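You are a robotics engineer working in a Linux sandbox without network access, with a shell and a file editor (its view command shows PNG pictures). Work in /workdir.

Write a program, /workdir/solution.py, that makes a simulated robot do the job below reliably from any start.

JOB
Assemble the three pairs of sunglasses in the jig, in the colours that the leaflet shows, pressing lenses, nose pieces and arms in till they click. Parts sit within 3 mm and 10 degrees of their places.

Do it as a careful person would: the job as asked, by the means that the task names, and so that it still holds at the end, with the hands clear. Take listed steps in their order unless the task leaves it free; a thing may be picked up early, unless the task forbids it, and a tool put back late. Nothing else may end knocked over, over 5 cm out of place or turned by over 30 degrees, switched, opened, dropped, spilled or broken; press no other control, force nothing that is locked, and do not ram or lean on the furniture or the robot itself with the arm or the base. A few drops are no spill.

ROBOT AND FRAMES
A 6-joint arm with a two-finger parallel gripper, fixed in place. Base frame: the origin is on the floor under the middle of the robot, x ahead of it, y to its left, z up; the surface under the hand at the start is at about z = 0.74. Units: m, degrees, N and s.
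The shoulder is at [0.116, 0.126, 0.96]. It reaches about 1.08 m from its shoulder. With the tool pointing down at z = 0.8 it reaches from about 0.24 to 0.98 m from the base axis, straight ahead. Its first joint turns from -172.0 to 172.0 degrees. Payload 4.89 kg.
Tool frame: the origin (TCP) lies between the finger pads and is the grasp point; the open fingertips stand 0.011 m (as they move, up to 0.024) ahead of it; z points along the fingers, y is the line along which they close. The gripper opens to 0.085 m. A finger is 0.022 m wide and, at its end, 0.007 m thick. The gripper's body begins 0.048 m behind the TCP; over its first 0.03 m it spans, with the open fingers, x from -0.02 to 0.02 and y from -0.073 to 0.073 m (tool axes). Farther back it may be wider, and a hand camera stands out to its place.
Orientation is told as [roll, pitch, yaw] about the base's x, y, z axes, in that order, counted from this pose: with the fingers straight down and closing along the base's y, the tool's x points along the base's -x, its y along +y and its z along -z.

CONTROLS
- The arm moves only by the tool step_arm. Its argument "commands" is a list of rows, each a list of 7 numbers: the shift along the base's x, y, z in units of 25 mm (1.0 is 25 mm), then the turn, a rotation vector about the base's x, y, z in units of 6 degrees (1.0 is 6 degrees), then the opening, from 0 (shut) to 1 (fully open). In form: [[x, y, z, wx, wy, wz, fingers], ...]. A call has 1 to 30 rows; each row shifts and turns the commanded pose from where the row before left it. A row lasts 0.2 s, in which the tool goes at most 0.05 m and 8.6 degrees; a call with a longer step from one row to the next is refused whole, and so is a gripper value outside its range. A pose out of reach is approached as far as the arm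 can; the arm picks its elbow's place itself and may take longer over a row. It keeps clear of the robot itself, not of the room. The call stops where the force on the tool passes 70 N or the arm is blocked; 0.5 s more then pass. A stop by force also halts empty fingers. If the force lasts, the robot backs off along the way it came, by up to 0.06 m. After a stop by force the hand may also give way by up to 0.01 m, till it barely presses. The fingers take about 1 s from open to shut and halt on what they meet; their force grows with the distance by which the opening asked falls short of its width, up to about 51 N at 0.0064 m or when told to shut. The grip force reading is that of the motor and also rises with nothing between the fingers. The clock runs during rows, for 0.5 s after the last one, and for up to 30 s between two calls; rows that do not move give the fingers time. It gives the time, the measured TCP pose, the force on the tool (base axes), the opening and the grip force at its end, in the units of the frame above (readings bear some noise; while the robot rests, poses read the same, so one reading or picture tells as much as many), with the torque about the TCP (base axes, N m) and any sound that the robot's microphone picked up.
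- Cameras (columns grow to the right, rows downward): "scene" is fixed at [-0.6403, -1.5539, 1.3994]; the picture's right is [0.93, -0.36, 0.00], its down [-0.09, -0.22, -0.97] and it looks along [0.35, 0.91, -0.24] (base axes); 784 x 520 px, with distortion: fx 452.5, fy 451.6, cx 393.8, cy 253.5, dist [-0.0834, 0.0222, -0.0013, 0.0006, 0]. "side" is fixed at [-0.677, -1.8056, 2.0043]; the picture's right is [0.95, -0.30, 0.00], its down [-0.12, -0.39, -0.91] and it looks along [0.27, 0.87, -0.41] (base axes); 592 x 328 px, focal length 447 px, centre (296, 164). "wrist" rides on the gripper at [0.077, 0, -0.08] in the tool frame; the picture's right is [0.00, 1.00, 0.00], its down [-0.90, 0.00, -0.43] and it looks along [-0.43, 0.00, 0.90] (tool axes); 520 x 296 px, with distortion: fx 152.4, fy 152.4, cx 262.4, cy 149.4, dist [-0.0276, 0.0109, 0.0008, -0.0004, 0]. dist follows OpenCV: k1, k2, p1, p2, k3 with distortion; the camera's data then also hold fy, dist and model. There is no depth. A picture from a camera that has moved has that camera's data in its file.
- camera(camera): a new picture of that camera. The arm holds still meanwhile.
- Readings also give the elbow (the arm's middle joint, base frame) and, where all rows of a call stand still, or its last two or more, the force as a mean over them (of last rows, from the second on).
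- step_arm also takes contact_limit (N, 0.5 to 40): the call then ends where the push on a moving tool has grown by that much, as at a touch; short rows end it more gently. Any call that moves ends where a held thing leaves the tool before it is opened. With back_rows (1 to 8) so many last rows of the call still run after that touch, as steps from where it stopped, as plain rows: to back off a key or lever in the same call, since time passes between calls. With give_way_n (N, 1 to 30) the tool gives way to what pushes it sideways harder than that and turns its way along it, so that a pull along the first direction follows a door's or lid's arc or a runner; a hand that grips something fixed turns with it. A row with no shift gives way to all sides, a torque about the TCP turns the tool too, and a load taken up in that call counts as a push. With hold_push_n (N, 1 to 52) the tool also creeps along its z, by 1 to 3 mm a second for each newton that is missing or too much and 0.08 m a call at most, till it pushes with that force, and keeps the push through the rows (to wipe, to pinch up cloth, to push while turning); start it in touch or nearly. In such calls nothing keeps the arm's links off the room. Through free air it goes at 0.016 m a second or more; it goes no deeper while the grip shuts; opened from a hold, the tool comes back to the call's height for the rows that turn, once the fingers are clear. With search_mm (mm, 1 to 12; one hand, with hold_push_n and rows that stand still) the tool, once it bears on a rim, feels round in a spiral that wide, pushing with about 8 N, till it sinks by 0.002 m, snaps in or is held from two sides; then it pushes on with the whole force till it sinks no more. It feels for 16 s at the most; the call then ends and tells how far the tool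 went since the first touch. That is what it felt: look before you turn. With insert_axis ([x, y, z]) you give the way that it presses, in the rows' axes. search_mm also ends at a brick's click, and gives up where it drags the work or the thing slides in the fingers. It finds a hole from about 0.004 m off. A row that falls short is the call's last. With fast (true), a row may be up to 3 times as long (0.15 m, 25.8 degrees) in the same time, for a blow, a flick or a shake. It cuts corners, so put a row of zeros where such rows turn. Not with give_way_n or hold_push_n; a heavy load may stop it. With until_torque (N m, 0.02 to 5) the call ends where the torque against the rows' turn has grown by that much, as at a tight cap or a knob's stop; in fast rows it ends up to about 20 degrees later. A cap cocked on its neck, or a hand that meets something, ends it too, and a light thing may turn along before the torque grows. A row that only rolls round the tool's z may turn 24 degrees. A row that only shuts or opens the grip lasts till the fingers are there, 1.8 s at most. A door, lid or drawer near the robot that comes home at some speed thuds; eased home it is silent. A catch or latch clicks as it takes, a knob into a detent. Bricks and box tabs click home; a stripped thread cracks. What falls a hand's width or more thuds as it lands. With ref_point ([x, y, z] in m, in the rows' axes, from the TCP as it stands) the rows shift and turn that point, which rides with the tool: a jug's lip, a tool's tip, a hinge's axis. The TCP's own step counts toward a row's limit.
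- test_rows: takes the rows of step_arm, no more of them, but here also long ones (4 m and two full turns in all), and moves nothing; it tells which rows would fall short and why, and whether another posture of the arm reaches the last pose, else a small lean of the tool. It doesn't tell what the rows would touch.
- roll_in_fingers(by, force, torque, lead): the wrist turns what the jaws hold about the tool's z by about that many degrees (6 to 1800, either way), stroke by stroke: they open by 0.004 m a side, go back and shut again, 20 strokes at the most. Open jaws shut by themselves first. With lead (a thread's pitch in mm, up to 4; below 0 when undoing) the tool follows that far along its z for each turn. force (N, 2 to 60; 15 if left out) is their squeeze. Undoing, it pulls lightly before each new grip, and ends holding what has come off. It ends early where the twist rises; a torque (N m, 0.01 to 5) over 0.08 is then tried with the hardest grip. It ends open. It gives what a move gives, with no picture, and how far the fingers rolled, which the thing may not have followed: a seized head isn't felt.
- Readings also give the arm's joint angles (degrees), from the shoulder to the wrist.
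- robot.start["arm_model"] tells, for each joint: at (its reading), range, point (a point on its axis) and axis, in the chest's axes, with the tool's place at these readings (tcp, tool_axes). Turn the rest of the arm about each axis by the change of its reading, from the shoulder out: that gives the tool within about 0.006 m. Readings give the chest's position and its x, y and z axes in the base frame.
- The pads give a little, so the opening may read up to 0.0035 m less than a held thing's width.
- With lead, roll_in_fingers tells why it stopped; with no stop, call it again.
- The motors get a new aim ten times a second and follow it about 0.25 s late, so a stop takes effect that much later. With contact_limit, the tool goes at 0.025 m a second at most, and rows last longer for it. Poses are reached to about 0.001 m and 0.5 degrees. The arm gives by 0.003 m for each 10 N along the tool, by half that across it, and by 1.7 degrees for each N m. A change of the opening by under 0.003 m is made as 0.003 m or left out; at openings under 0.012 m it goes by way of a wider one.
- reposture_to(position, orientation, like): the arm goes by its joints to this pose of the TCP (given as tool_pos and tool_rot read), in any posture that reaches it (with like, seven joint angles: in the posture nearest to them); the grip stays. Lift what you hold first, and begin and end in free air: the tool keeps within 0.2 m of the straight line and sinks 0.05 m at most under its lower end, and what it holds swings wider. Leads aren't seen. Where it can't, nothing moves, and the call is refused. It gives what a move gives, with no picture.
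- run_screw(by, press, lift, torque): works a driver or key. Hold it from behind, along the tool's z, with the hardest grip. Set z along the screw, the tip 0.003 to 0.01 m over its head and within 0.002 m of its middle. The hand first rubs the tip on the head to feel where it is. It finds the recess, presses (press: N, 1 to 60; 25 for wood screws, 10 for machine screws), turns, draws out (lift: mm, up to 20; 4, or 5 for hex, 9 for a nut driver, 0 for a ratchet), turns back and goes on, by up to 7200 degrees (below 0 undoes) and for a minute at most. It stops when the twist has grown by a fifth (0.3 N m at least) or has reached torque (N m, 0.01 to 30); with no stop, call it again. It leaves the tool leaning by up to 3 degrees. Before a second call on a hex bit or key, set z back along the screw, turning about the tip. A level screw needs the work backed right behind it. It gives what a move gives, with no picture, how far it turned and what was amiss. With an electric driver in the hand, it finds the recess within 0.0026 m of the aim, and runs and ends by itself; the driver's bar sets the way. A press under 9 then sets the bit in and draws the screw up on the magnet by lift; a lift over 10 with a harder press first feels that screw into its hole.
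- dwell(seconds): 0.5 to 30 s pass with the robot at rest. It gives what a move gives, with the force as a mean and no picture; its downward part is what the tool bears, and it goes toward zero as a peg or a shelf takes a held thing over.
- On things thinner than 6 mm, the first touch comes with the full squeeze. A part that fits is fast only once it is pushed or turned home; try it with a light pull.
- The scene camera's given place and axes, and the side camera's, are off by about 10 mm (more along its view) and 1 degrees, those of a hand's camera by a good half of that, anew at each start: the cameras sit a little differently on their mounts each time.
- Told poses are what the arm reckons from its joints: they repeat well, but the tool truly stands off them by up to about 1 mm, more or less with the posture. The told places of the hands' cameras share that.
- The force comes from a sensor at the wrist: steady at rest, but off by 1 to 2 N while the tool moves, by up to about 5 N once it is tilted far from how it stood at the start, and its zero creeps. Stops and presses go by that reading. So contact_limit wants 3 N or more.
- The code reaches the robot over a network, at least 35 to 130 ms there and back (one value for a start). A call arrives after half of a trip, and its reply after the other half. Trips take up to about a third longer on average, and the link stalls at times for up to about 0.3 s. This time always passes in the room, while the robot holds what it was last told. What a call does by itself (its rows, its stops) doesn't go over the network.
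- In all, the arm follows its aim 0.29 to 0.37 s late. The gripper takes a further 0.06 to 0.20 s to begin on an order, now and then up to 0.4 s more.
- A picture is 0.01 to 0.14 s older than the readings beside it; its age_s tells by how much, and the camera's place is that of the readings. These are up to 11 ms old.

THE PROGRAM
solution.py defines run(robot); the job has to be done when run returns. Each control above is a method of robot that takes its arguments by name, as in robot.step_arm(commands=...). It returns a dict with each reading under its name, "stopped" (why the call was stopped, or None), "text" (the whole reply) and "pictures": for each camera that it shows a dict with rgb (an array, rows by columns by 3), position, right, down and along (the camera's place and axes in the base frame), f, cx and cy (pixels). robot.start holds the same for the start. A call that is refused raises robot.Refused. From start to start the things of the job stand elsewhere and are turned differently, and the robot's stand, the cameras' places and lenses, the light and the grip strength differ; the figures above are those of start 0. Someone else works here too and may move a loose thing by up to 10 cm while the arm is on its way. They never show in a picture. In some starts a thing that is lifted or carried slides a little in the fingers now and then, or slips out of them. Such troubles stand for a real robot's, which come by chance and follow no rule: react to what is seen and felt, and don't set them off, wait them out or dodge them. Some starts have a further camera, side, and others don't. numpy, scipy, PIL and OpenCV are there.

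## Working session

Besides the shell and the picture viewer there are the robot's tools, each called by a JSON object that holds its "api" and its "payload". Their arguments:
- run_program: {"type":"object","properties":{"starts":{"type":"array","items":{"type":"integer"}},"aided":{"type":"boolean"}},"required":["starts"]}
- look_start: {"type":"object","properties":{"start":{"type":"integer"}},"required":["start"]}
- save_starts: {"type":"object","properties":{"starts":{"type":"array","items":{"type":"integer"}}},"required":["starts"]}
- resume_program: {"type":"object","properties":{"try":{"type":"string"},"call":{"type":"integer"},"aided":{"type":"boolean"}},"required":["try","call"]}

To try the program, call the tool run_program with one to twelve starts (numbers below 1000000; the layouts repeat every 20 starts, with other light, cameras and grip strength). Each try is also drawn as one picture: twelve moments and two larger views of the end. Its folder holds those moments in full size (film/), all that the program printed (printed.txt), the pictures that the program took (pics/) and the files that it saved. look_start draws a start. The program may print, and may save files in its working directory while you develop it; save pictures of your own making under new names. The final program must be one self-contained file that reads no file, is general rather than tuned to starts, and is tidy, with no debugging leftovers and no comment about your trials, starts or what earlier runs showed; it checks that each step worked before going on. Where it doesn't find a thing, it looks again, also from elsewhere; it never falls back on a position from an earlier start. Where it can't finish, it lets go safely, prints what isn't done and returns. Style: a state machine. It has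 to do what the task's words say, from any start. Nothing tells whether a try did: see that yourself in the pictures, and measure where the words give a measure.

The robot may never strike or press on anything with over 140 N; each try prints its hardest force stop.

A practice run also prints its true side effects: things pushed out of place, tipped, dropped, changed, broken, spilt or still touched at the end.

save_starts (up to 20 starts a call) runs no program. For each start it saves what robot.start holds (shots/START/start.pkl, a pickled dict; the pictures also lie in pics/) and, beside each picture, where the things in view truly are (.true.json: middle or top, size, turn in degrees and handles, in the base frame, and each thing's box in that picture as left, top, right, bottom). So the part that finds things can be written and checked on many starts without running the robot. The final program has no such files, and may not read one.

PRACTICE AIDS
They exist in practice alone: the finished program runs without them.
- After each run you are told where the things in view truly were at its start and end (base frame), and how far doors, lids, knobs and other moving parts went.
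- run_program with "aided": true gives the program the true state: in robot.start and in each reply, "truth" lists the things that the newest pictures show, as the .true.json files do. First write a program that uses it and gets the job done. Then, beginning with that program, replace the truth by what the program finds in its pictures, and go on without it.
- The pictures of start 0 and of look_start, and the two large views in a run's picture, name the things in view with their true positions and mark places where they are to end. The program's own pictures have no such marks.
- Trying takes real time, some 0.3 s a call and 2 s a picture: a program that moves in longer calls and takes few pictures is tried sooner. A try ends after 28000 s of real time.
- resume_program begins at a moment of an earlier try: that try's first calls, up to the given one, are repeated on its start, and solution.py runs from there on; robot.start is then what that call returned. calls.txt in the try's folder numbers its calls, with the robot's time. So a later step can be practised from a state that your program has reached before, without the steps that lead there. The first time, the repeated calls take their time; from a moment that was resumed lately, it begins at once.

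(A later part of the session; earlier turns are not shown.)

View /workdir/v/a.png

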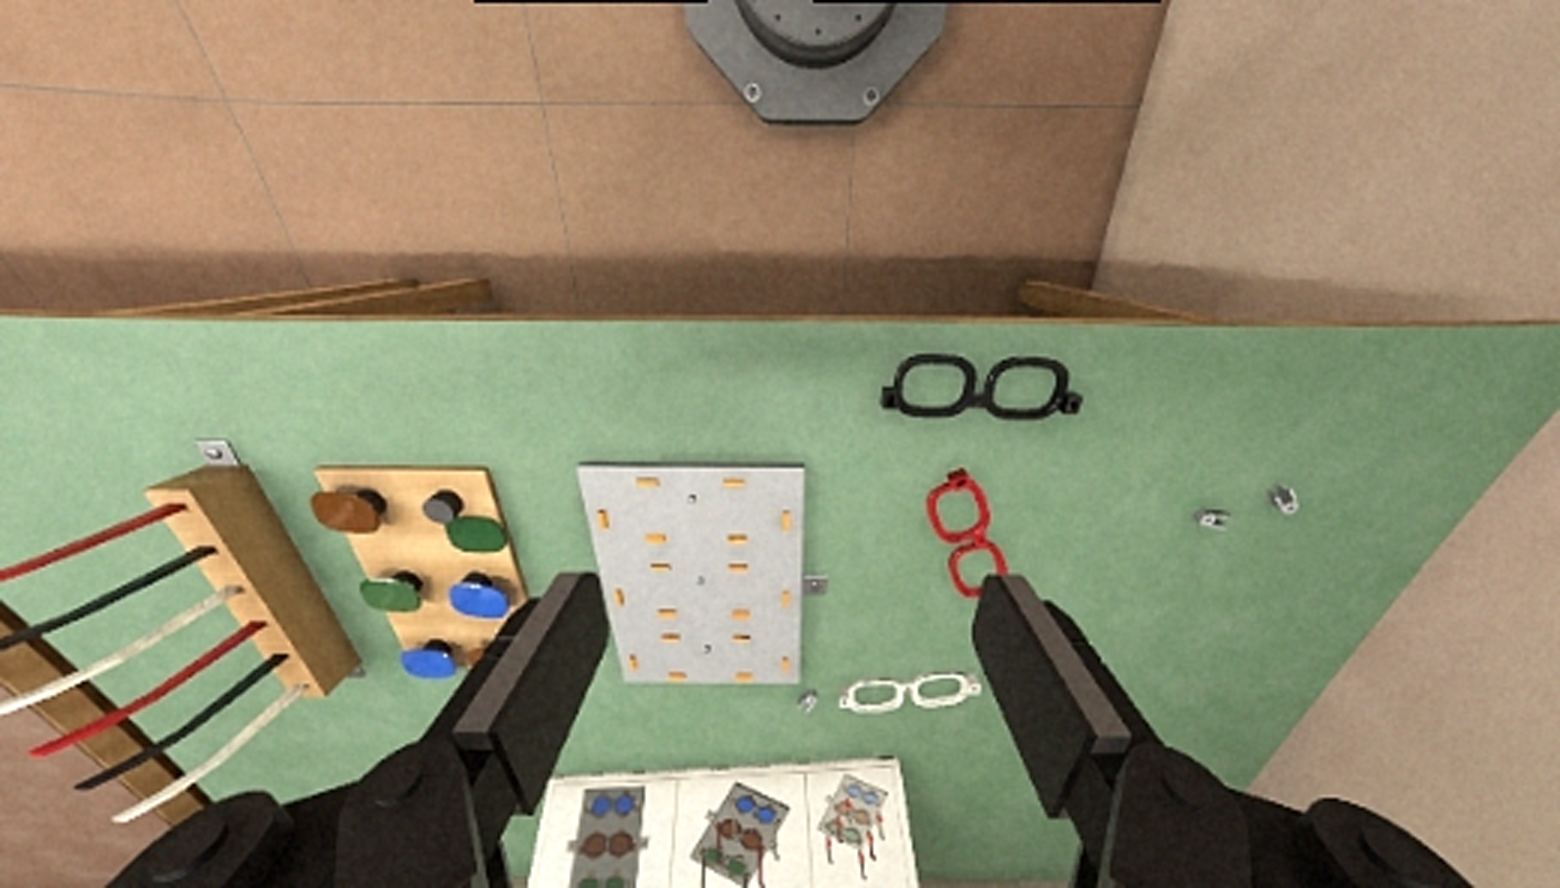

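View /workdir/v/b.png

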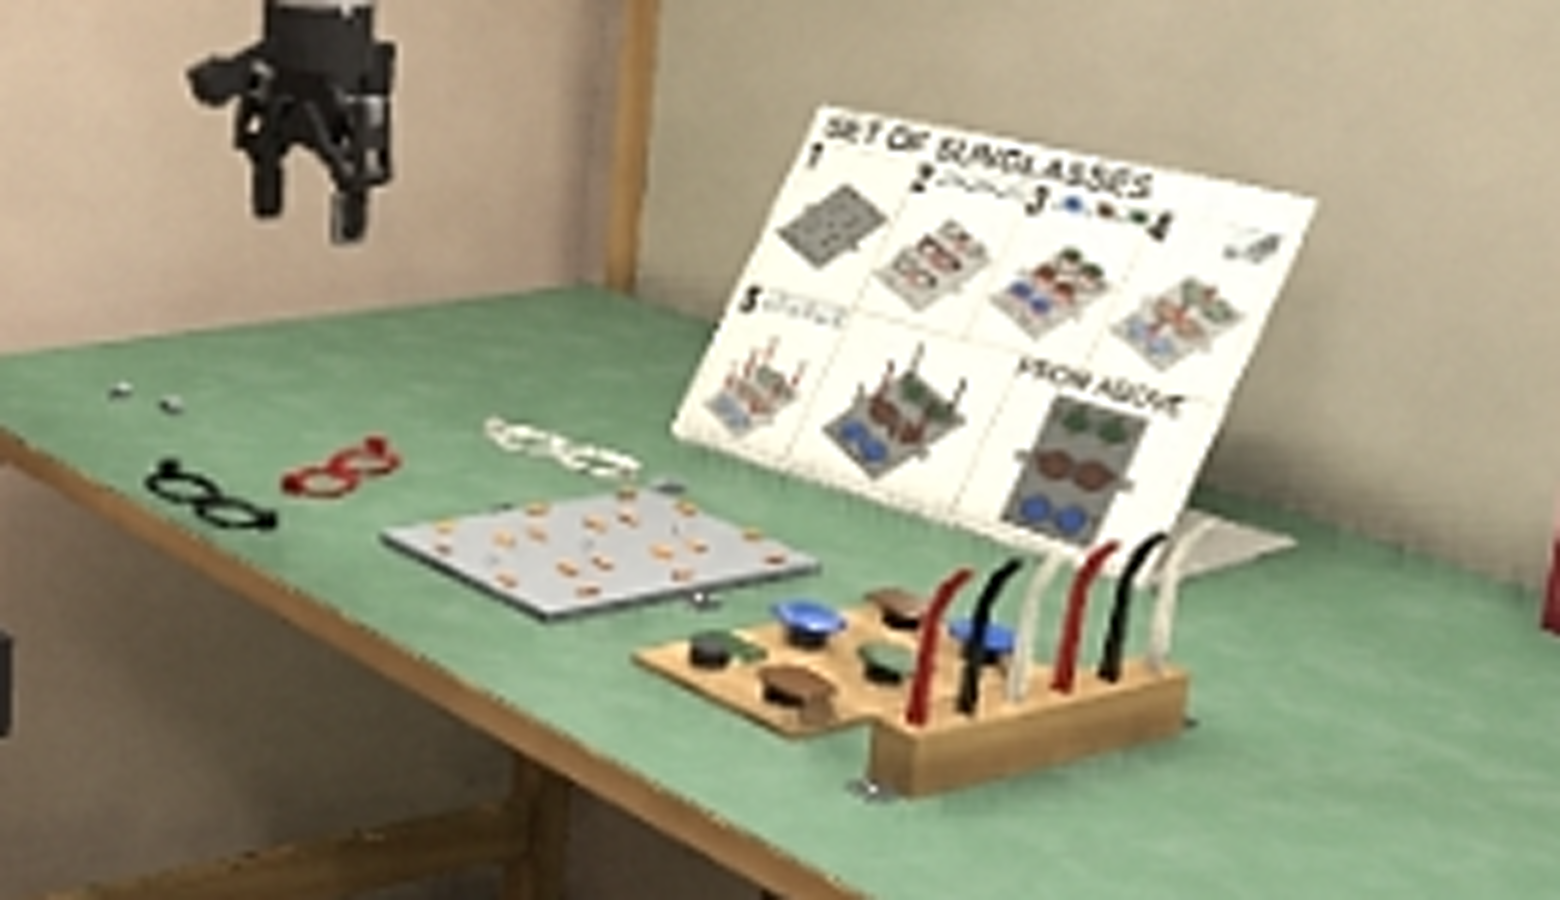

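```bash
cd /workdir && python3 -c "
import pickle,json,cv2,numpy as np
ims=[]
for i in range(20):
    s=pickle.load(open(f'shots/{i}/start.pkl','rb'))
    im=s['pictures']['wrist']['rgb'][...,::-1].copy()
    cv2.putText(im,str(i),(5,20),0,0.7,(0,0,0),2)
    ims.append(im)
ims.append(ims[0]*0)
cv2.imwrite('v/a.png',np.vstack([np.hstack(ims[k*3:k*3+3]) for k in range(4)]))
cv2.imwrite('v/b.png',np.vstack([np.hstack(ims[k*3:k*3+3]) for k in range(4,7)]))
for i in range(20):
    T={}
    for c in ['wrist','scene','side']:
        for t in json.load(open(f'shots/{i}/pics/000_{c}.true.json'))['things']:
            T[(t['name'],tuple(t['centre']))]=t
    print(i)
    if i<4:
      for k in sorted(T,key=lambda k:(k[0].split()[-1],k[1])):
        t=T[k];print('   ',t['name'],t['centre'],t['size'],t['yaw'],t['tilt'],t['foot_top_z'],{a:b for a,b in t.items() if a not in ('name','centre','size','yaw','tilt','foot_top_z','box')})
    else: print(sorted(set((t['name'],tuple(t['size']),t['centre'][2]) for t in T.values())))
"
```

```text
0
    red arm [0.6, -0.511, 0.814] [0.005, 0.028, 0.136] 0.0 2 [0.745, 0.882] {}
    black arm [0.64, -0.511, 0.814] [0.005, 0.028, 0.136] 0.0 2 [0.745, 0.882] {}
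    red arm [0.72, -0.511, 0.814] [0.005, 0.028, 0.136] 0.0 2 [0.745, 0.882] {}
    black arm [0.76, -0.511, 0.814] [0.005, 0.028, 0.136] 0.0 2 [0.745, 0.882] {}
    black frame [0.517, 0.097, 0.747] [0.144, 0.047, 0.013] -91.0 0 [0.74, 0.753] {}
    red frame [0.656, 0.114, 0.747] [0.144, 0.047, 0.013] 25.0 0 [0.74, 0.753] {}
    white frame [0.851, 0.084, 0.747] [0.144, 0.047, 0.013] 99.0 0 [0.74, 0.753] {}
    brown lens [0.616, -0.396, 0.763] [0.05, 0.038, 0.003] -97.0 0 [0.762, 0.765] {}
    green lens [0.647, -0.308, 0.749] [0.05, 0.038, 0.003] -90.0 0 [0.748, 0.751] {}
    green lens [0.702, -0.392, 0.763] [0.05, 0.038, 0.003] -93.0 0 [0.762, 0.765] {}
    blue lens [0.708, -0.315, 0.763] [0.05, 0.038, 0.003] -98.0 0 [0.762, 0.765] {}
    brown lens [0.785, -0.322, 0.763] [0.05, 0.038, 0.003] -90.0 0 [0.762, 0.765] {}
    blue lens [0.789, -0.388, 0.763] [0.05, 0.038, 0.003] -88.0 0 [0.762, 0.765] {}
    nose piece [0.61, 0.367, 0.745] [0.012, 0.026, 0.009] -48.0 0 [0.74, 0.749] {}
    nose piece [0.629, 0.316, 0.745] [0.012, 0.026, 0.009] 172.0 0 [0.74, 0.749] {}
    nose piece [0.862, -0.021, 0.745] [0.012, 0.026, 0.009] 60.0 0 [0.74, 0.749] {}
1
    red arm [0.65, -0.461, 0.814] [0.005, 0.028, 0.136] 0.0 2 [0.745, 0.882] {}
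    black arm [0.69, -0.461, 0.814] [0.005, 0.028, 0.136] 0.0 2 [0.745, 0.882] {}
    red arm [0.77, -0.461, 0.814] [0.005, 0.028, 0.136] 0.0 2 [0.745, 0.882] {}
    black arm [0.81, -0.461, 0.814] [0.005, 0.028, 0.136] 0.0 2 [0.745, 0.882] {}
    red frame [0.588, 0.257, 0.747] [0.144, 0.047, 0.013] 52.0 0 [0.74, 0.753] {}
    black frame [0.696, 0.134, 0.747] [0.144, 0.047, 0.013] -93.0 0 [0.74, 0.753] {}
    white frame [0.924, 0.1, 0.747] [0.144, 0.047, 0.013] 21.0 0 [0.74, 0.753] {}
    brown lens [0.658, -0.349, 0.763] [0.05, 0.038, 0.003] -89.0 35 [0.744, 0.782] {}
    green lens [0.665, -0.273, 0.763] [0.05, 0.038, 0.003] -90.0 0 [0.762, 0.765] {}
    green lens [0.75, -0.338, 0.763] [0.05, 0.038, 0.003] -90.0 0 [0.762, 0.765] {}
    blue lens [0.75, -0.273, 0.763] [0.05, 0.038, 0.003] -90.0 0 [0.762, 0.765] {}
    brown lens [0.83, -0.26, 0.762] [0.05, 0.038, 0.003] -91.0 32 [0.746, 0.779] {}
    blue lens [0.835, -0.344, 0.763] [0.05, 0.038, 0.003] -96.0 0 [0.762, 0.765] {}
    nose piece [0.577, 0.113, 0.745] [0.012, 0.026, 0.009] 56.0 0 [0.74, 0.749] {}
    nose piece [0.78, 0.107, 0.745] [0.012, 0.026, 0.009] -4.0 0 [0.74, 0.749] {}
    nose piece [0.794, 0.272, 0.745] [0.012, 0.026, 0.009] 122.0 0 [0.74, 0.749] {}
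2
    red arm [0.6, -0.461, 0.814] [0.005, 0.028, 0.136] 0.0 2 [0.745, 0.882] {}
    black arm [0.64, -0.461, 0.814] [0.005, 0.028, 0.136] 0.0 2 [0.745, 0.882] {}
    red arm [0.72, -0.461, 0.814] [0.005, 0.028, 0.136] 0.0 2 [0.745, 0.882] {}
    black arm [0.76, -0.461, 0.814] [0.005, 0.028, 0.136] 0.0 2 [0.745, 0.882] {}
    red frame [0.541, 0.155, 0.747] [0.144, 0.047, 0.013] -34.0 0 [0.74, 0.753] {}
    black frame [0.628, 0.308, 0.747] [0.144, 0.047, 0.013] 70.0 0 [0.74, 0.753] {}
    white frame [0.984, 0.244, 0.747] [0.144, 0.047, 0.013] -95.0 0 [0.74, 0.753] {}
    green lens [0.609, -0.26, 0.762] [0.05, 0.038, 0.003] -94.0 31 [0.746, 0.779] {}
    brown lens [0.615, -0.327, 0.763] [0.05, 0.038, 0.003] -85.0 0 [0.762, 0.765] {}
    blue lens [0.691, -0.264, 0.763] [0.05, 0.038, 0.003] -98.0 36 [0.744, 0.783] {}
    green lens [0.7, -0.337, 0.763] [0.05, 0.038, 0.003] -90.0 0 [0.762, 0.765] {}
    blue lens [0.781, -0.34, 0.763] [0.05, 0.038, 0.003] -93.0 0 [0.762, 0.765] {}
    brown lens [0.783, -0.26, 0.763] [0.05, 0.038, 0.003] -86.0 34 [0.746, 0.78] {}
    nose piece [0.549, 0.062, 0.745] [0.012, 0.026, 0.009] 158.0 0 [0.74, 0.749] {}
    nose piece [0.644, 0.138, 0.745] [0.012, 0.026, 0.009] -162.0 0 [0.74, 0.749] {}
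    nose piece [0.829, 0.073, 0.745] [0.012, 0.026, 0.009] 83.0 0 [0.74, 0.749] {}
3
    red arm [0.5, -0.461, 0.814] [0.005, 0.028, 0.136] 0.0 2 [0.745, 0.882] {}
    black arm [0.54, -0.461, 0.814] [0.005, 0.028, 0.136] 0.0 2 [0.745, 0.882] {}
    white arm [0.58, -0.461, 0.814] [0.005, 0.028, 0.136] 0.0 2 [0.745, 0.882] {}
    red arm [0.62, -0.461, 0.814] [0.005, 0.028, 0.136] 0.0 2 [0.745, 0.882] {}
    black arm [0.66, -0.461, 0.814] [0.005, 0.028, 0.136] 0.0 2 [0.745, 0.882] {}
    white arm [0.7, -0.461, 0.814] [0.005, 0.028, 0.136] 0.0 2 [0.745, 0.882] {}
    black frame [0.442, 0.058, 0.747] [0.144, 0.047, 0.013] 83.0 0 [0.74, 0.753] {}
    red frame [0.472, 0.329, 0.747] [0.144, 0.047, 0.013] -111.0 0 [0.74, 0.753] {}
    white frame [0.668, 0.241, 0.747] [0.144, 0.047, 0.013] -104.0 0 [0.74, 0.753] {}
    green lens [0.517, -0.263, 0.763] [0.05, 0.038, 0.003] -93.0 0 [0.762, 0.765] {}
    brown lens [0.52, -0.342, 0.763] [0.05, 0.038, 0.003] -79.0 0 [0.762, 0.765] {}
    blue lens [0.603, -0.269, 0.763] [0.05, 0.038, 0.003] -82.0 0 [0.762, 0.765] {}
    green lens [0.626, -0.346, 0.757] [0.05, 0.038, 0.003] -85.0 23 [0.746, 0.769] {}
    blue lens [0.685, -0.338, 0.763] [0.05, 0.038, 0.003] -90.0 0 [0.762, 0.765] {}
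    nose piece [0.541, 0.162, 0.745] [0.012, 0.026, 0.009] -157.0 0 [0.74, 0.749] {}
    nose piece [0.599, 0.08, 0.745] [0.012, 0.026, 0.009] 55.0 0 [0.74, 0.749] {}
4
[('black arm', (0.005, 0.028, 0.136), 0.814), ('black frame', (0.144, 0.047, 0.013), 0.747), ('blue lens', (0.05, 0.038, 0.003), 0.763), ('brown lens', (0.05, 0.038, 0.003), 0.763), ('green lens', (0.05, 0.038, 0.003), 0.756), ('green lens', (0.05, 0.038, 0.003), 0.763), ('nose piece', (0.012, 0.026, 0.009), 0.745), ('red arm', (0.005, 0.028, 0.136), 0.814), ('red frame', (0.144, 0.047, 0.013), 0.747), ('white frame', (0.144, 0.047, 0.013), 0.747)]
5
[('black arm', (0.005, 0.028, 0.136), 0.814), ('black frame', (0.144, 0.047, 0.013), 0.747), ('blue lens', (0.05, 0.038, 0.003), 0.763), ('brown lens', (0.05, 0.038, 0.003), 0.749), ('brown lens', (0.05, 0.038, 0.003), 0.762), ('green lens', (0.05, 0.038, 0.003), 0.763), ('nose piece', (0.012, 0.026, 0.009), 0.745), ('red arm', (0.005, 0.028, 0.136), 0.814), ('red frame', (0.144, 0.047, 0.013), 0.747), ('white arm', (0.005, 0.028, 0.136), 0.814), ('white frame', (0.144, 0.047, 0.013), 0.747)]
6
[('black arm', (0.005, 0.028, 0.136), 0.814), ('black frame', (0.144, 0.047, 0.013), 0.747), ('blue lens', (0.05, 0.038, 0.003), 0.763), ('brown lens', (0.05, 0.038, 0.003), 0.763), ('green lens', (0.05, 0.038, 0.003), 0.756), ('green lens', (0.05, 0.038, 0.003), 0.763), ('nose piece', (0.012, 0.026, 0.009), 0.745), ('red arm', (0.005, 0.028, 0.136), 0.814), ('red frame', (0.144, 0.047, 0.013), 0.747), ('white frame', (0.144, 0.047, 0.013), 0.747)]
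7
[('black arm', (0.005, 0.028, 0.136), 0.814), ('black frame', (0.144, 0.047, 0.013), 0.747), ('blue lens', (0.05, 0.038, 0.003), 0.763), ('brown lens', (0.05, 0.038, 0.003), 0.758), ('brown lens', (0.05, 0.038, 0.003), 0.763), ('green lens', (0.05, 0.038, 0.003), 0.749), ('green lens', (0.05, 0.038, 0.003), 0.763), ('nose piece', (0.012, 0.026, 0.009), 0.745), ('red arm', (0.005, 0.028, 0.136), 0.814), ('red frame', (0.144, 0.047, 0.013), 0.747), ('white frame', (0.144, 0.047, 0.013), 0.747)]
8
[('black arm', (0.005, 0.028, 0.136), 0.814), ('black frame', (0.144, 0.047, 0.013), 0.747), ('blue lens', (0.05, 0.038, 0.003), 0.757), ('blue lens', (0.05, 0.038, 0.003), 0.762), ('brown lens', (0.05, 0.038, 0.003), 0.763), ('green lens', (0.05, 0.038, 0.003), 0.758), ('green lens', (0.05, 0.038, 0.003), 0.763), ('nose piece', (0.012, 0.026, 0.009), 0.745), ('red arm', (0.005, 0.028, 0.136), 0.814), ('red frame', (0.144, 0.047, 0.013), 0.747), ('white frame', (0.144, 0.047, 0.013), 0.747)]
9
[('black arm', (0.005, 0.028, 0.136), 0.814), ('black frame', (0.144, 0.047, 0.013), 0.747), ('blue lens', (0.05, 0.038, 0.003), 0.763), ('brown lens', (0.05, 0.038, 0.003), 0.763), ('green lens', (0.05, 0.038, 0.003), 0.763), ('red arm', (0.005, 0.028, 0.136), 0.814), ('red frame', (0.144, 0.047, 0.013), 0.747), ('white arm', (0.005, 0.028, 0.136), 0.814), ('white frame', (0.144, 0.047, 0.013), 0.747)]
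10
[('black arm', (0.005, 0.028, 0.136), 0.814), ('black frame', (0.144, 0.047, 0.013), 0.747), ('blue lens', (0.05, 0.038, 0.003), 0.763), ('brown lens', (0.05, 0.038, 0.003), 0.749), ('brown lens', (0.05, 0.038, 0.003), 0.763), ('green lens', (0.05, 0.038, 0.003), 0.763), ('nose piece', (0.012, 0.026, 0.009), 0.745), ('red arm', (0.005, 0.028, 0.136), 0.814), ('red frame', (0.144, 0.047, 0.013), 0.747), ('white frame', (0.144, 0.047, 0.013), 0.747)]
11
[('black arm', (0.005, 0.028, 0.136), 0.814), ('black frame', (0.144, 0.047, 0.013), 0.747), ('blue lens', (0.05, 0.038, 0.003), 0.758), ('blue lens', (0.05, 0.038, 0.003), 0.763), ('brown lens', (0.05, 0.038, 0.003), 0.763), ('green lens', (0.05, 0.038, 0.003), 0.763), ('nose piece', (0.012, 0.026, 0.009), 0.745), ('red arm', (0.005, 0.028, 0.136), 0.814), ('red frame', (0.144, 0.047, 0.013), 0.747), ('white arm', (0.005, 0.028, 0.136), 0.814), ('white frame', (0.144, 0.047, 0.013), 0.747)]
12
[('black arm', (0.005, 0.028, 0.136), 0.814), ('black frame', (0.144, 0.047, 0.013), 0.747), ('blue lens', (0.05, 0.038, 0.003), 0.763), ('brown lens', (0.05, 0.038, 0.003), 0.763), ('green lens', (0.05, 0.038, 0.003), 0.763), ('nose piece', (0.012, 0.026, 0.009), 0.745), ('red arm', (0.005, 0.028, 0.136), 0.814), ('red frame', (0.144, 0.047, 0.013), 0.747), ('white arm', (0.005, 0.028, 0.136), 0.814), ('white frame', (0.144, 0.047, 0.013), 0.747)]
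13
[('black arm', (0.005, 0.028, 0.136), 0.814), ('black frame', (0.144, 0.047, 0.013), 0.747), ('blue lens', (0.05, 0.038, 0.003), 0.763), ('brown lens', (0.05, 0.038, 0.003), 0.763), ('green lens', (0.05, 0.038, 0.003), 0.763), ('nose piece', (0.012, 0.026, 0.009), 0.745), ('red arm', (0.005, 0.028, 0.136), 0.814), ('red frame', (0.144, 0.047, 0.013), 0.747), ('white arm', (0.005, 0.028, 0.136), 0.814), ('white frame', (0.144, 0.047, 0.013), 0.747)]
14
[('black arm', (0.005, 0.028, 0.136), 0.814), ('black frame', (0.144, 0.047, 0.013), 0.747), ('blue lens', (0.05, 0.038, 0.003), 0.749), ('blue lens', (0.05, 0.038, 0.003), 0.763), ('brown lens', (0.05, 0.038, 0.003), 0.763), ('green lens', (0.05, 0.038, 0.003), 0.757), ('green lens', (0.05, 0.038, 0.003), 0.763), ('nose piece', (0.012, 0.026, 0.009), 0.745), ('red arm', (0.005, 0.028, 0.136), 0.814), ('red frame', (0.144, 0.047, 0.013), 0.747), ('white arm', (0.005, 0.028, 0.136), 0.814), ('white frame', (0.144, 0.047, 0.013), 0.747)]
15
[('black arm', (0.005, 0.028, 0.136), 0.814), ('black frame', (0.144, 0.047, 0.013), 0.747), ('blue lens', (0.05, 0.038, 0.003), 0.763), ('brown lens', (0.05, 0.038, 0.003), 0.763), ('green lens', (0.05, 0.038, 0.003), 0.757), ('green lens', (0.05, 0.038, 0.003), 0.763), ('nose piece', (0.012, 0.026, 0.009), 0.745), ('red arm', (0.005, 0.028, 0.136), 0.814), ('red frame', (0.144, 0.047, 0.013), 0.747), ('white frame', (0.144, 0.047, 0.013), 0.747)]
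16
[('black arm', (0.005, 0.028, 0.136), 0.814), ('black frame', (0.144, 0.047, 0.013), 0.747), ('blue lens', (0.05, 0.038, 0.003), 0.763), ('brown lens', (0.05, 0.038, 0.003), 0.763), ('green lens', (0.05, 0.038, 0.003), 0.763), ('nose piece', (0.012, 0.026, 0.009), 0.745), ('red arm', (0.005, 0.028, 0.136), 0.814), ('red frame', (0.144, 0.047, 0.013), 0.747), ('white frame', (0.144, 0.047, 0.013), 0.747)]
17
[('black arm', (0.005, 0.028, 0.136), 0.814), ('black frame', (0.144, 0.047, 0.013), 0.747), ('blue lens', (0.05, 0.038, 0.003), 0.763), ('brown lens', (0.05, 0.038, 0.003), 0.763), ('green lens', (0.05, 0.038, 0.003), 0.762), ('green lens', (0.05, 0.038, 0.003), 0.763), ('nose piece', (0.012, 0.026, 0.009), 0.745), ('red arm', (0.005, 0.028, 0.136), 0.814), ('red frame', (0.144, 0.047, 0.013), 0.747), ('white arm', (0.005, 0.028, 0.136), 0.814), ('white frame', (0.144, 0.047, 0.013), 0.747)]
18
[('black arm', (0.005, 0.028, 0.136), 0.814), ('black frame', (0.144, 0.047, 0.013), 0.747), ('blue lens', (0.05, 0.038, 0.003), 0.757), ('blue lens', (0.05, 0.038, 0.003), 0.763), ('brown lens', (0.05, 0.038, 0.003), 0.763), ('green lens', (0.05, 0.038, 0.003), 0.763), ('nose piece', (0.012, 0.026, 0.009), 0.745), ('red arm', (0.005, 0.028, 0.136), 0.814), ('red frame', (0.144, 0.047, 0.013), 0.747), ('white frame', (0.144, 0.047, 0.013), 0.747)]
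19
[('black arm', (0.005, 0.028, 0.136), 0.814), ('black frame', (0.144, 0.047, 0.013), 0.747), ('blue lens', (0.05, 0.038, 0.003), 0.763), ('brown lens', (0.05, 0.038, 0.003), 0.763), ('green lens', (0.05, 0.038, 0.003), 0.763), ('nose piece', (0.012, 0.026, 0.009), 0.745), ('red arm', (0.005, 0.028, 0.136), 0.814), ('red frame', (0.144, 0.047, 0.013), 0.747), ('white arm', (0.005, 0.028, 0.136), 0.814), ('white frame', (0.144, 0.047, 0.013), 0.747)]
```

View /workdir/v/a.png

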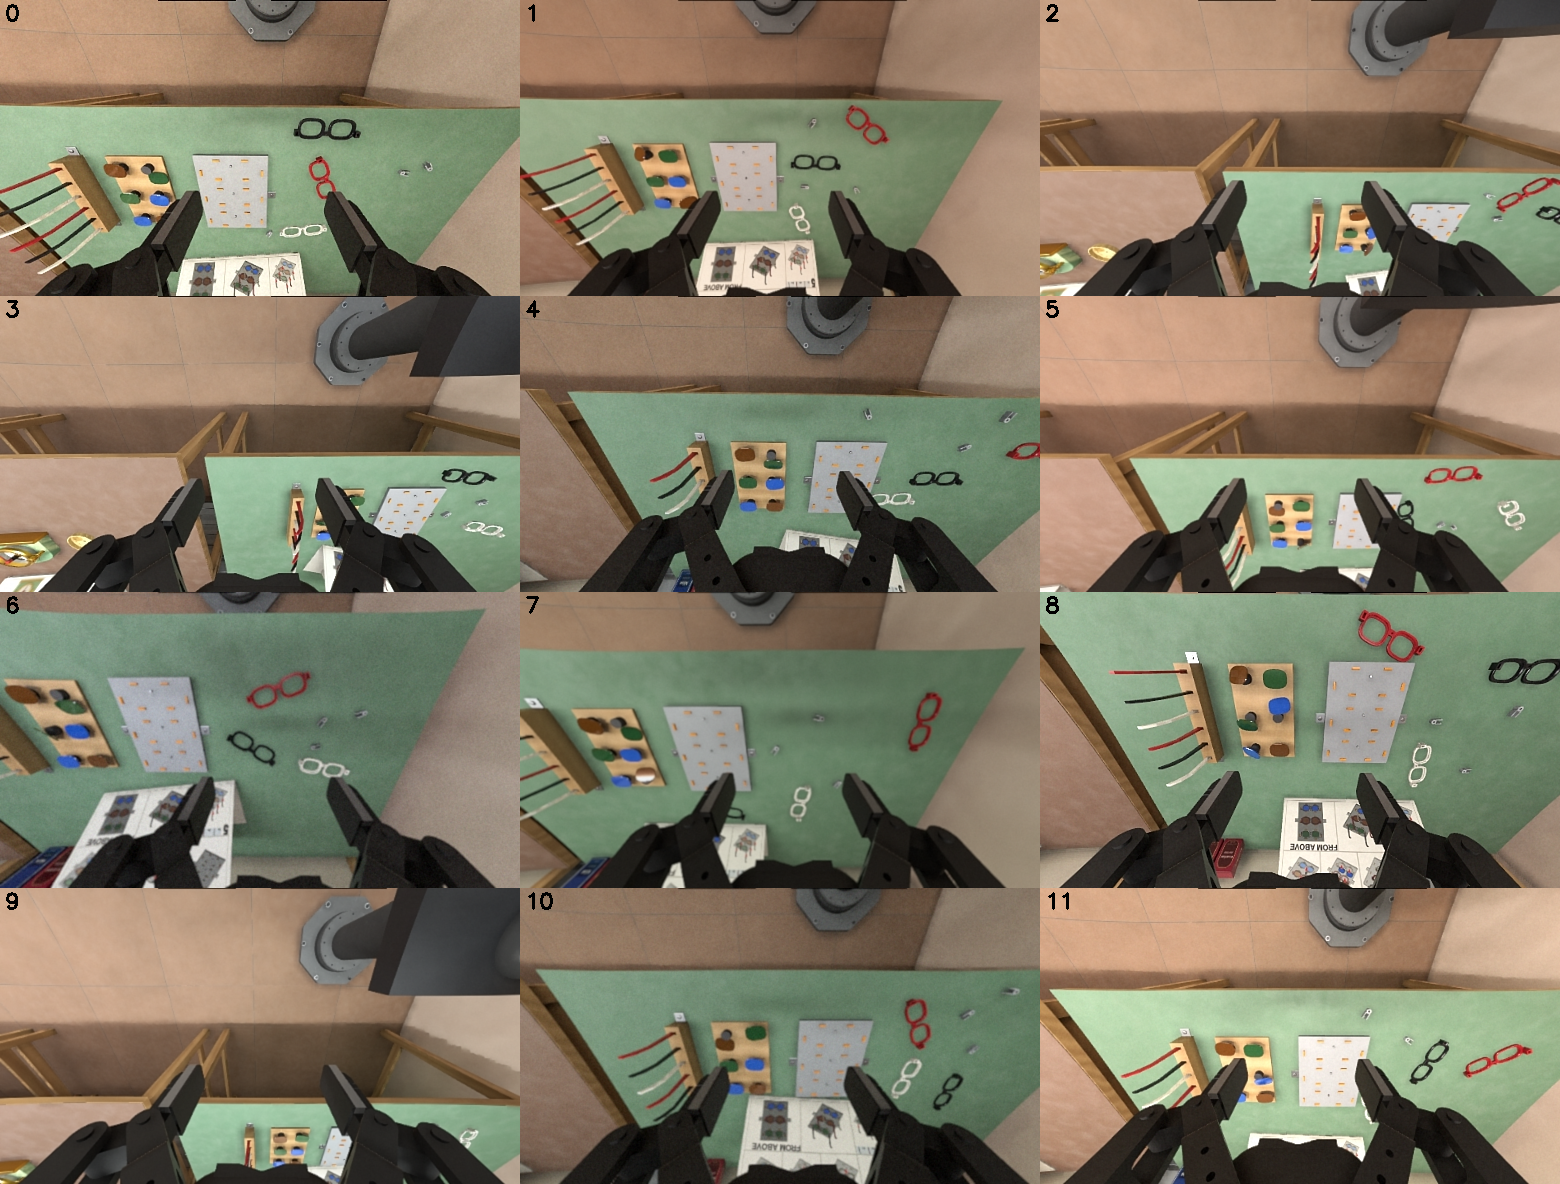

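View /workdir/v/b.png

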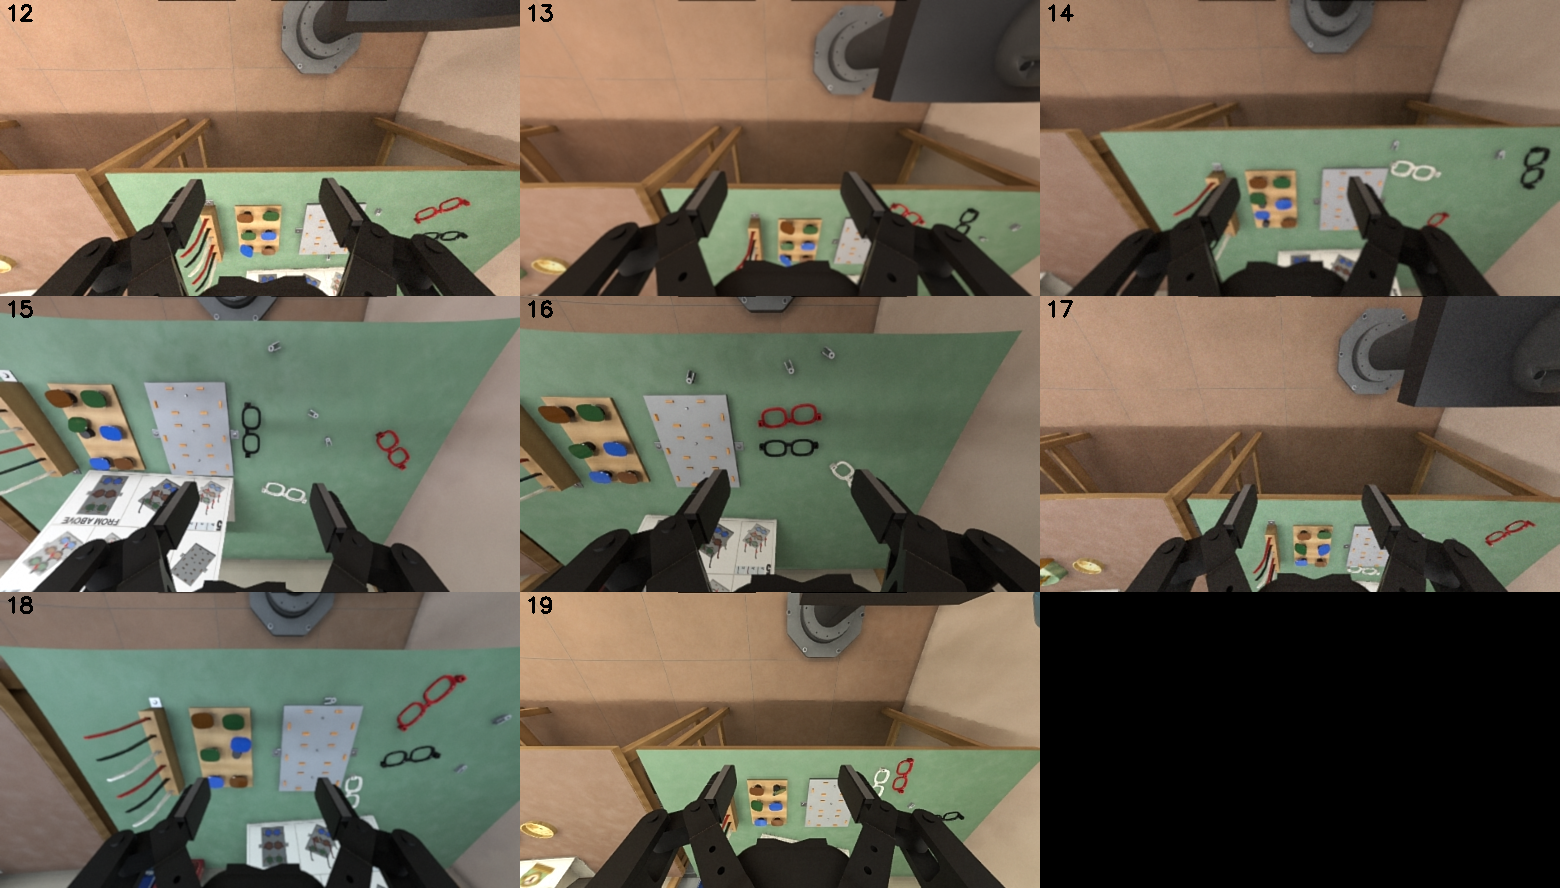

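```bash
cd /workdir && cat > lay.py <<'E'
import json
def truth(i):
    T={}
    for c in ['wrist','scene','side']:
        for t in json.load(open(f'shots/{i}/pics/000_{c}.true.json'))['things']:
            T[(t['name'],tuple(t['centre']))]=t
    return list(T.values())
if __name__=='__main__':
  for i in range(20):
    T=truth(i)
    a=min([t['centre'] for t in T if 'arm' in t['name']])
    print(i,'rack0',a[:2], 'arms',[(t['name'][0],t['yaw'],t['tilt']) for t in sorted(T,key=lambda t:t['centre']) if 'arm' in t['name']][:2])
    print('    L',[(t['name'][:2],round((t['centre'][0]-a[0])*1000),round((t['centre'][1]-a[1])*1000),round(t['centre'][2]*1000),int(t['yaw']),t['tilt']) for t in T if 'lens' in t['name']])
    print('    F',[(t['name'][:2],*t['centre'][:2],int(t['yaw']),t['tilt']) for t in T if 'frame' in t['name'] or 'nose' in t['name']])
    o=[t for t in T if not any(k in t['name'] for k in ('arm','lens','frame','nose'))]
    if o: print(o)
E
python3 lay.py
```

```text
0 rack0 [0.6, -0.511] arms [('r', 0.0, 2), ('b', 0.0, 2)]
    L [('gr', 47, 203, 749, -90, 0), ('gr', 102, 119, 763, -93, 0), ('br', 16, 115, 763, -97, 0), ('br', 185, 189, 763, -90, 0), ('bl', 108, 196, 763, -98, 0), ('bl', 189, 123, 763, -88, 0)]
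    F [('bl', 0.517, 0.097, -91, 0), ('re', 0.656, 0.114, 25, 0), ('wh', 0.851, 0.084, 99, 0), ('no', 0.629, 0.316, 172, 0), ('no', 0.61, 0.367, -48, 0), ('no', 0.862, -0.021, 60, 0)]
1 rack0 [0.65, -0.461] arms [('r', 0.0, 2), ('b', 0.0, 2)]
    L [('gr', 15, 188, 763, -90, 0), ('gr', 100, 123, 763, -90, 0), ('br', 8, 112, 763, -89, 35), ('br', 180, 201, 762, -91, 32), ('bl', 100, 188, 763, -90, 0), ('bl', 185, 117, 763, -96, 0)]
    F [('bl', 0.696, 0.134, -93, 0), ('re', 0.588, 0.257, 52, 0), ('wh', 0.924, 0.1, 21, 0), ('no', 0.78, 0.107, -4, 0), ('no', 0.577, 0.113, 56, 0), ('no', 0.794, 0.272, 122, 0)]
2 rack0 [0.6, -0.461] arms [('r', 0.0, 2), ('b', 0.0, 2)]
    L [('gr', 9, 201, 762, -94, 31), ('gr', 100, 124, 763, -90, 0), ('br', 15, 134, 763, -85, 0), ('br', 183, 201, 763, -86, 34), ('bl', 91, 197, 763, -98, 36), ('bl', 181, 121, 763, -93, 0)]
    F [('bl', 0.628, 0.308, 70, 0), ('re', 0.541, 0.155, -34, 0), ('wh', 0.984, 0.244, -95, 0), ('no', 0.549, 0.062, 158, 0), ('no', 0.644, 0.138, -162, 0), ('no', 0.829, 0.073, 83, 0)]
3 rack0 [0.5, -0.461] arms [('r', 0.0, 2), ('b', 0.0, 2)]
    L [('gr', 17, 198, 763, -93, 0), ('gr', 126, 115, 757, -85, 23), ('br', 20, 119, 763, -79, 0), ('bl', 103, 192, 763, -82, 0), ('bl', 185, 123, 763, -90, 0)]
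    F [('bl', 0.442, 0.058, 83, 0), ('re', 0.472, 0.329, -111, 0), ('wh', 0.668, 0.241, -104, 0), ('no', 0.541, 0.162, -157, 0), ('no', 0.599, 0.08, 55, 0)]
4 rack0 [0.5, -0.461] arms [('r', 0.0, 2), ('b', 0.0, 2)]
    L [('gr', 44, 193, 756, -95, 23), ('gr', 100, 124, 763, -90, 0), ('br', 12, 124, 763, -83, 0), ('br', 190, 196, 763, -92, 0), ('bl', 103, 197, 763, -83, 0), ('bl', 190, 117, 763, -86, 0)]
    F [('bl', 0.597, 0.203, -89, 0), ('re', 0.503, 0.426, -90, 0), ('wh', 0.677, 0.093, -87, 0), ('no', 0.411, -0.047, -59, 0), ('no', 0.412, 0.282, -100, 0), ('no', 0.493, 0.228, 33, 0)]
5 rack0 [0.6, -0.511] arms [('r', 0.0, 2), ('b', 0.0, 2)]
    L [('gr', 12, 190, 763, -92, 0), ('gr', 105, 116, 763, -86, 0), ('br', 47, 116, 749, -98, 0), ('br', 192, 200, 762, -82, 34), ('bl', 96, 197, 763, -87, 0), ('bl', 181, 119, 763, -98, 0)]
    F [('bl', 0.683, 0.015, 19, 0), ('re', 0.518, 0.094, -84, 0), ('wh', 0.663, 0.339, -137, 0), ('no', 0.725, 0.183, -45, 0), ('no', 0.714, 0.137, -130, 0)]
6 rack0 [0.5, -0.511] arms [('r', 0.0, 2), ('b', 0.0, 2)]
    L [('gr', 43, 197, 756, -85, 23), ('gr', 107, 112, 763, -100, 36), ('br', 15, 123, 763, -90, 0), ('br', 185, 198, 763, -98, 0), ('bl', 100, 188, 763, -90, 0), ('bl', 186, 120, 763, -87, 0)]
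    F [('bl', 0.655, 0.101, -124, 0), ('re', 0.511, 0.16, 112, 0), ('wh', 0.719, 0.293, 77, 0), ('no', 0.561, 0.358, 18, 0), ('no', 0.65, 0.263, -170, 0), ('no', 0.581, 0.268, 55, 0)]
7 rack0 [0.55, -0.411] arms [('r', 0.0, 2), ('b', 0.0, 2)]
    L [('gr', 46, 201, 749, -92, 0), ('gr', 99, 118, 763, -102, 0), ('br', 22, 129, 763, -106, 0), ('br', 163, 196, 758, -90, 26), ('bl', 100, 188, 763, -90, 0), ('bl', 185, 123, 763, -90, 0)]
    F [('bl', 0.877, -0.033, -101, 0), ('re', 0.572, 0.501, -176, 0), ('wh', 0.834, 0.216, -9, 0), ('no', 0.644, 0.143, 55, 0), ('no', 0.558, 0.246, -16, 0), ('no', 0.756, 0.32, 56, 0)]
8 rack0 [0.5, -0.411] arms [('r', 0.0, 2), ('b', 0.0, 2)]
    L [('gr', 15, 188, 763, -90, 0), ('gr', 120, 113, 758, -93, 28), ('br', 7, 112, 763, -90, 33), ('br', 185, 188, 763, -90, 0), ('bl', 72, 194, 757, -81, 25), ('bl', 195, 114, 762, -97, 34)]
    F [('bl', 0.496, 0.307, 87, 0), ('re', 0.438, 0.006, 66, 0), ('wh', 0.739, 0.17, -171, 0), ('no', 0.755, 0.309, -171, 0), ('no', 0.581, 0.342, 77, 0), ('no', 0.608, 0.165, -176, 0)]
9 rack0 [0.65, -0.511] arms [('r', 0.0, 2), ('b', 0.0, 2)]
    L [('gr', 16, 197, 763, -100, 0), ('gr', 100, 123, 763, -90, 0), ('br', 21, 119, 763, -84, 0), ('br', 185, 188, 763, -90, 0), ('bl', 100, 188, 763, -90, 0), ('bl', 185, 123, 763, -90, 0)]
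    F [('bl', 0.583, -0.102, -106, 0), ('re', 0.757, 0.083, -71, 0), ('wh', 0.704, 0.304, -169, 0)]
10 rack0 [0.55, -0.561] arms [('r', 0.0, 2), ('b', 0.0, 2)]
    L [('gr', 7, 197, 763, -84, 0), ('gr', 105, 119, 763, -89, 0), ('br', 45, 113, 749, -98, 0), ('br', 185, 189, 763, -90, 0), ('bl', 99, 187, 763, -95, 0), ('bl', 185, 124, 763, -90, 0)]
    F [('bl', 0.77, 0.223, -179, 0), ('re', 0.54, 0.039, -150, 0), ('wh', 0.714, 0.069, 175, 0), ('no', 0.612, 0.213, -114, 0), ('no', 0.462, 0.211, -8, 0), ('no', 0.515, 0.146, 45, 0)]
11 rack0 [0.5, -0.561] arms [('r', 0.0, 2), ('b', 0.0, 2)]
    L [('gr', 15, 188, 763, -90, 0), ('gr', 100, 124, 763, -90, 0), ('br', 11, 117, 763, -93, 0), ('br', 180, 199, 763, -84, 0), ('bl', 119, 200, 758, -85, 27), ('bl', 178, 116, 763, -91, 0)]
    F [('bl', 0.563, 0.101, 165, 0), ('re', 0.552, 0.269, -53, 0), ('wh', 0.737, -0.027, -161, 0), ('no', 0.492, 0.021, 149, 0), ('no', 0.422, -0.099, 65, 0)]
12 rack0 [0.6, -0.511] arms [('r', 0.0, 2), ('b', 0.0, 2)]
    L [('gr', 10, 194, 763, -93, 0), ('gr', 100, 124, 763, -90, 0), ('br', 17, 117, 763, -94, 0), ('br', 185, 189, 763, -90, 0), ('bl', 100, 189, 763, -90, 0), ('bl', 178, 112, 763, -86, 35)]
    F [('bl', 0.744, 0.279, 94, 0), ('re', 0.613, 0.208, -54, 0), ('wh', 0.905, 0.173, -161, 0), ('no', 0.619, 0.018, -92, 0), ('no', 0.86, -0.094, -88, 0)]
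13 rack0 [0.55, -0.511] arms [('r', 0.0, 2), ('b', 0.0, 2)]
    L [('gr', 15, 188, 763, -90, 0), ('gr', 101, 117, 763, -92, 0), ('br', 5, 114, 763, -87, 34), ('br', 185, 189, 763, -90, 0), ('bl', 100, 189, 763, -90, 0), ('bl', 184, 110, 763, -90, 34)]
    F [('bl', 0.559, 0.198, -172, 0), ('re', 0.519, -0.016, 58, 0), ('wh', 0.801, 0.153, -20, 0), ('no', 0.564, 0.353, -101, 0), ('no', 0.63, 0.293, 157, 0)]
14 rack0 [0.6, -0.411] arms [('r', 0.0, 2), ('b', 0.0, 2)]
    L [('gr', 15, 188, 763, -90, 0), ('gr', 75, 112, 757, -89, 23), ('br', 15, 123, 763, -90, 0), ('br', 178, 197, 763, -87, 0), ('bl', 95, 188, 763, -80, 0), ('bl', 153, 114, 749, -86, 0)]
    F [('bl', 0.586, 0.478, -155, 0), ('re', 0.828, 0.279, -18, 0), ('wh', 0.593, 0.145, 76, 0), ('no', 0.543, 0.362, 107, 0), ('no', 0.513, 0.072, 82, 0)]
15 rack0 [0.5, -0.411] arms [('r', 0.0, 2), ('b', 0.0, 2)]
    L [('gr', 15, 188, 763, -90, 0), ('gr', 76, 114, 757, -90, 24), ('br', 15, 114, 763, -80, 0), ('br', 185, 188, 763, -90, 0), ('bl', 96, 192, 763, -96, 0), ('bl', 185, 123, 763, -90, 0)]
    F [('bl', 0.596, 0.123, 178, 0), ('re', 0.642, 0.502, -135, 0), ('wh', 0.794, 0.223, -109, 0), ('no', 0.549, 0.271, -28, 0), ('no', 0.62, 0.32, 114, 0), ('no', 0.414, 0.173, -158, 0)]
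16 rack0 [0.6, -0.511] arms [('r', 0.0, 2), ('b', 0.0, 2)]
    L [('gr', 15, 188, 763, -90, 0), ('gr', 107, 116, 763, -77, 0), ('br', 19, 113, 763, -90, 0), ('br', 187, 192, 763, -95, 0), ('bl', 102, 199, 763, -97, 0), ('bl', 185, 120, 763, -94, 0)]
    F [('bl', 0.71, 0.105, 92, 0), ('re', 0.629, 0.104, -83, 0), ('wh', 0.8, 0.279, -131, 0), ('no', 0.529, 0.103, -63, 0), ('no', 0.504, 0.178, -31, 0), ('no', 0.546, -0.1, -117, 0)]
17 rack0 [0.6, -0.561] arms [('r', 0.0, 2), ('b', 0.0, 2)]
    L [('gr', 10, 196, 763, -87, 0), ('gr', 91, 112, 762, -88, 32), ('br', 16, 125, 763, -83, 0), ('br', 187, 192, 763, -90, 0), ('bl', 93, 200, 763, -96, 34), ('bl', 180, 114, 763, -83, 0)]
    F [('bl', 0.793, 0.077, -40, 0), ('re', 0.612, 0.28, -31, 0), ('wh', 0.872, -0.184, 77, 0), ('no', 0.637, -0.006, 75, 0)]
18 rack0 [0.5, -0.411] arms [('r', 0.0, 2), ('b', 0.0, 2)]
    L [('gr', 15, 189, 763, -90, 0), ('gr', 100, 124, 763, -90, 0), ('br', 11, 120, 763, -85, 0), ('br', 185, 189, 763, -90, 0), ('bl', 74, 201, 757, -97, 23), ('bl', 185, 124, 763, -90, 0)]
    F [('bl', 0.617, 0.235, -77, 0), ('re', 0.474, 0.213, -34, 0), ('wh', 0.745, 0.114, -172, 0), ('no', 0.513, 0.402, 42, 0), ('no', 0.469, -0.008, 4, 0), ('no', 0.654, 0.393, 72, 0)]
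19 rack0 [0.65, -0.461] arms [('r', 0.0, 2), ('b', 0.0, 2)]
    L [('gr', 23, 198, 763, -85, 36), ('gr', 91, 115, 763, -81, 35), ('br', 20, 120, 763, -96, 0), ('br', 185, 188, 763, -90, 0), ('bl', 96, 184, 763, -85, 0), ('bl', 185, 123, 763, -90, 0)]
    F [('bl', 0.837, 0.405, -74, 0), ('re', 0.622, 0.162, 6, 0), ('wh', 0.658, 0.09, 180, 0), ('no', 0.764, 0.246, -117, 0)]
```

{"api": "look_start", "payload": {"start": 7}}

```text
t: 0.0
tool_pos: [0.5342, 0.1687, 1.0048]
tool_rot: [0.0, 0.0, 0.0]
force: [0.0, 0.0, 0.0]
moment: [0.0, 0.0, 0.0]
opening: 0.0851
finger_force: 0.0
joint angles: [4.2, 2.5, 0.0, 108.1, 110.5, 90.0, 4.2]
elbow: [0.078, 0.008, 1.3849]
chest position: [0.0, -0.0, 0.9599]
chest axes: [[1.0, -0.0004, 0.0], [0.0004, 1.0, 0.0], [0.0, 0.0, 1.0]]
pictures: runs/002_start7/pics/000_scene.png, runs/002_start7/pics/000_wrist.png, runs/002_start7/pics/000_side.png
```

View /workdir/runs/002_start7/pics/000_scene.png

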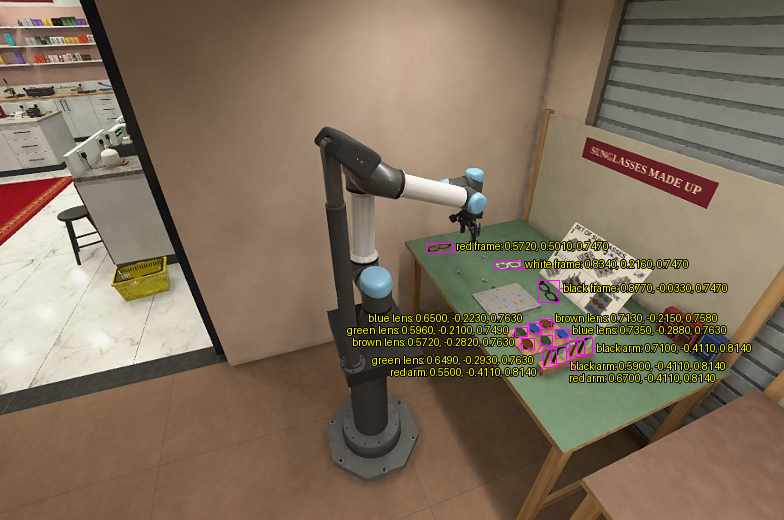

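```bash
cd /workdir && python3 -c "
import pickle,json,cv2,numpy as np
from lay import truth
ims=[]
for i in range(20):
    s=pickle.load(open(f'shots/{i}/start.pkl','rb'))
    p=s['pictures']['scene']
    a=min([t['centre'] for t in truth(i) if 'arm' in t['name']])
    X=np.array([a[0]+0.3,a[1]+0.4,0.80])-p['position']
    z=X@p['along'];x=X@p['right']/z;y=X@p['down']/z
    r2=x*x+y*y;k=1+p['dist'][0]*r2+p['dist'][1]*r2*r2
    u=p['cx']+p['f']*x*k;v=p['cy']+p['f']*y*k
    sc=z/p['f']*520
    M=np.array([[sc,0,195-sc*u],[0,sc,130-sc*v]])
    im=cv2.warpAffine(p['rgb'][...,::-1].copy(),M,(390,260),flags=cv2.INTER_CUBIC)
    cv2.putText(im,str(i),(5,20),0,0.7,(0,0,0),2)
    ims.append(im)
cv2.imwrite('v/a.png',np.vstack([np.hstack(ims[k*4:k*4+4]) for k in range(5)]))
"
```

```text
(no output)
```

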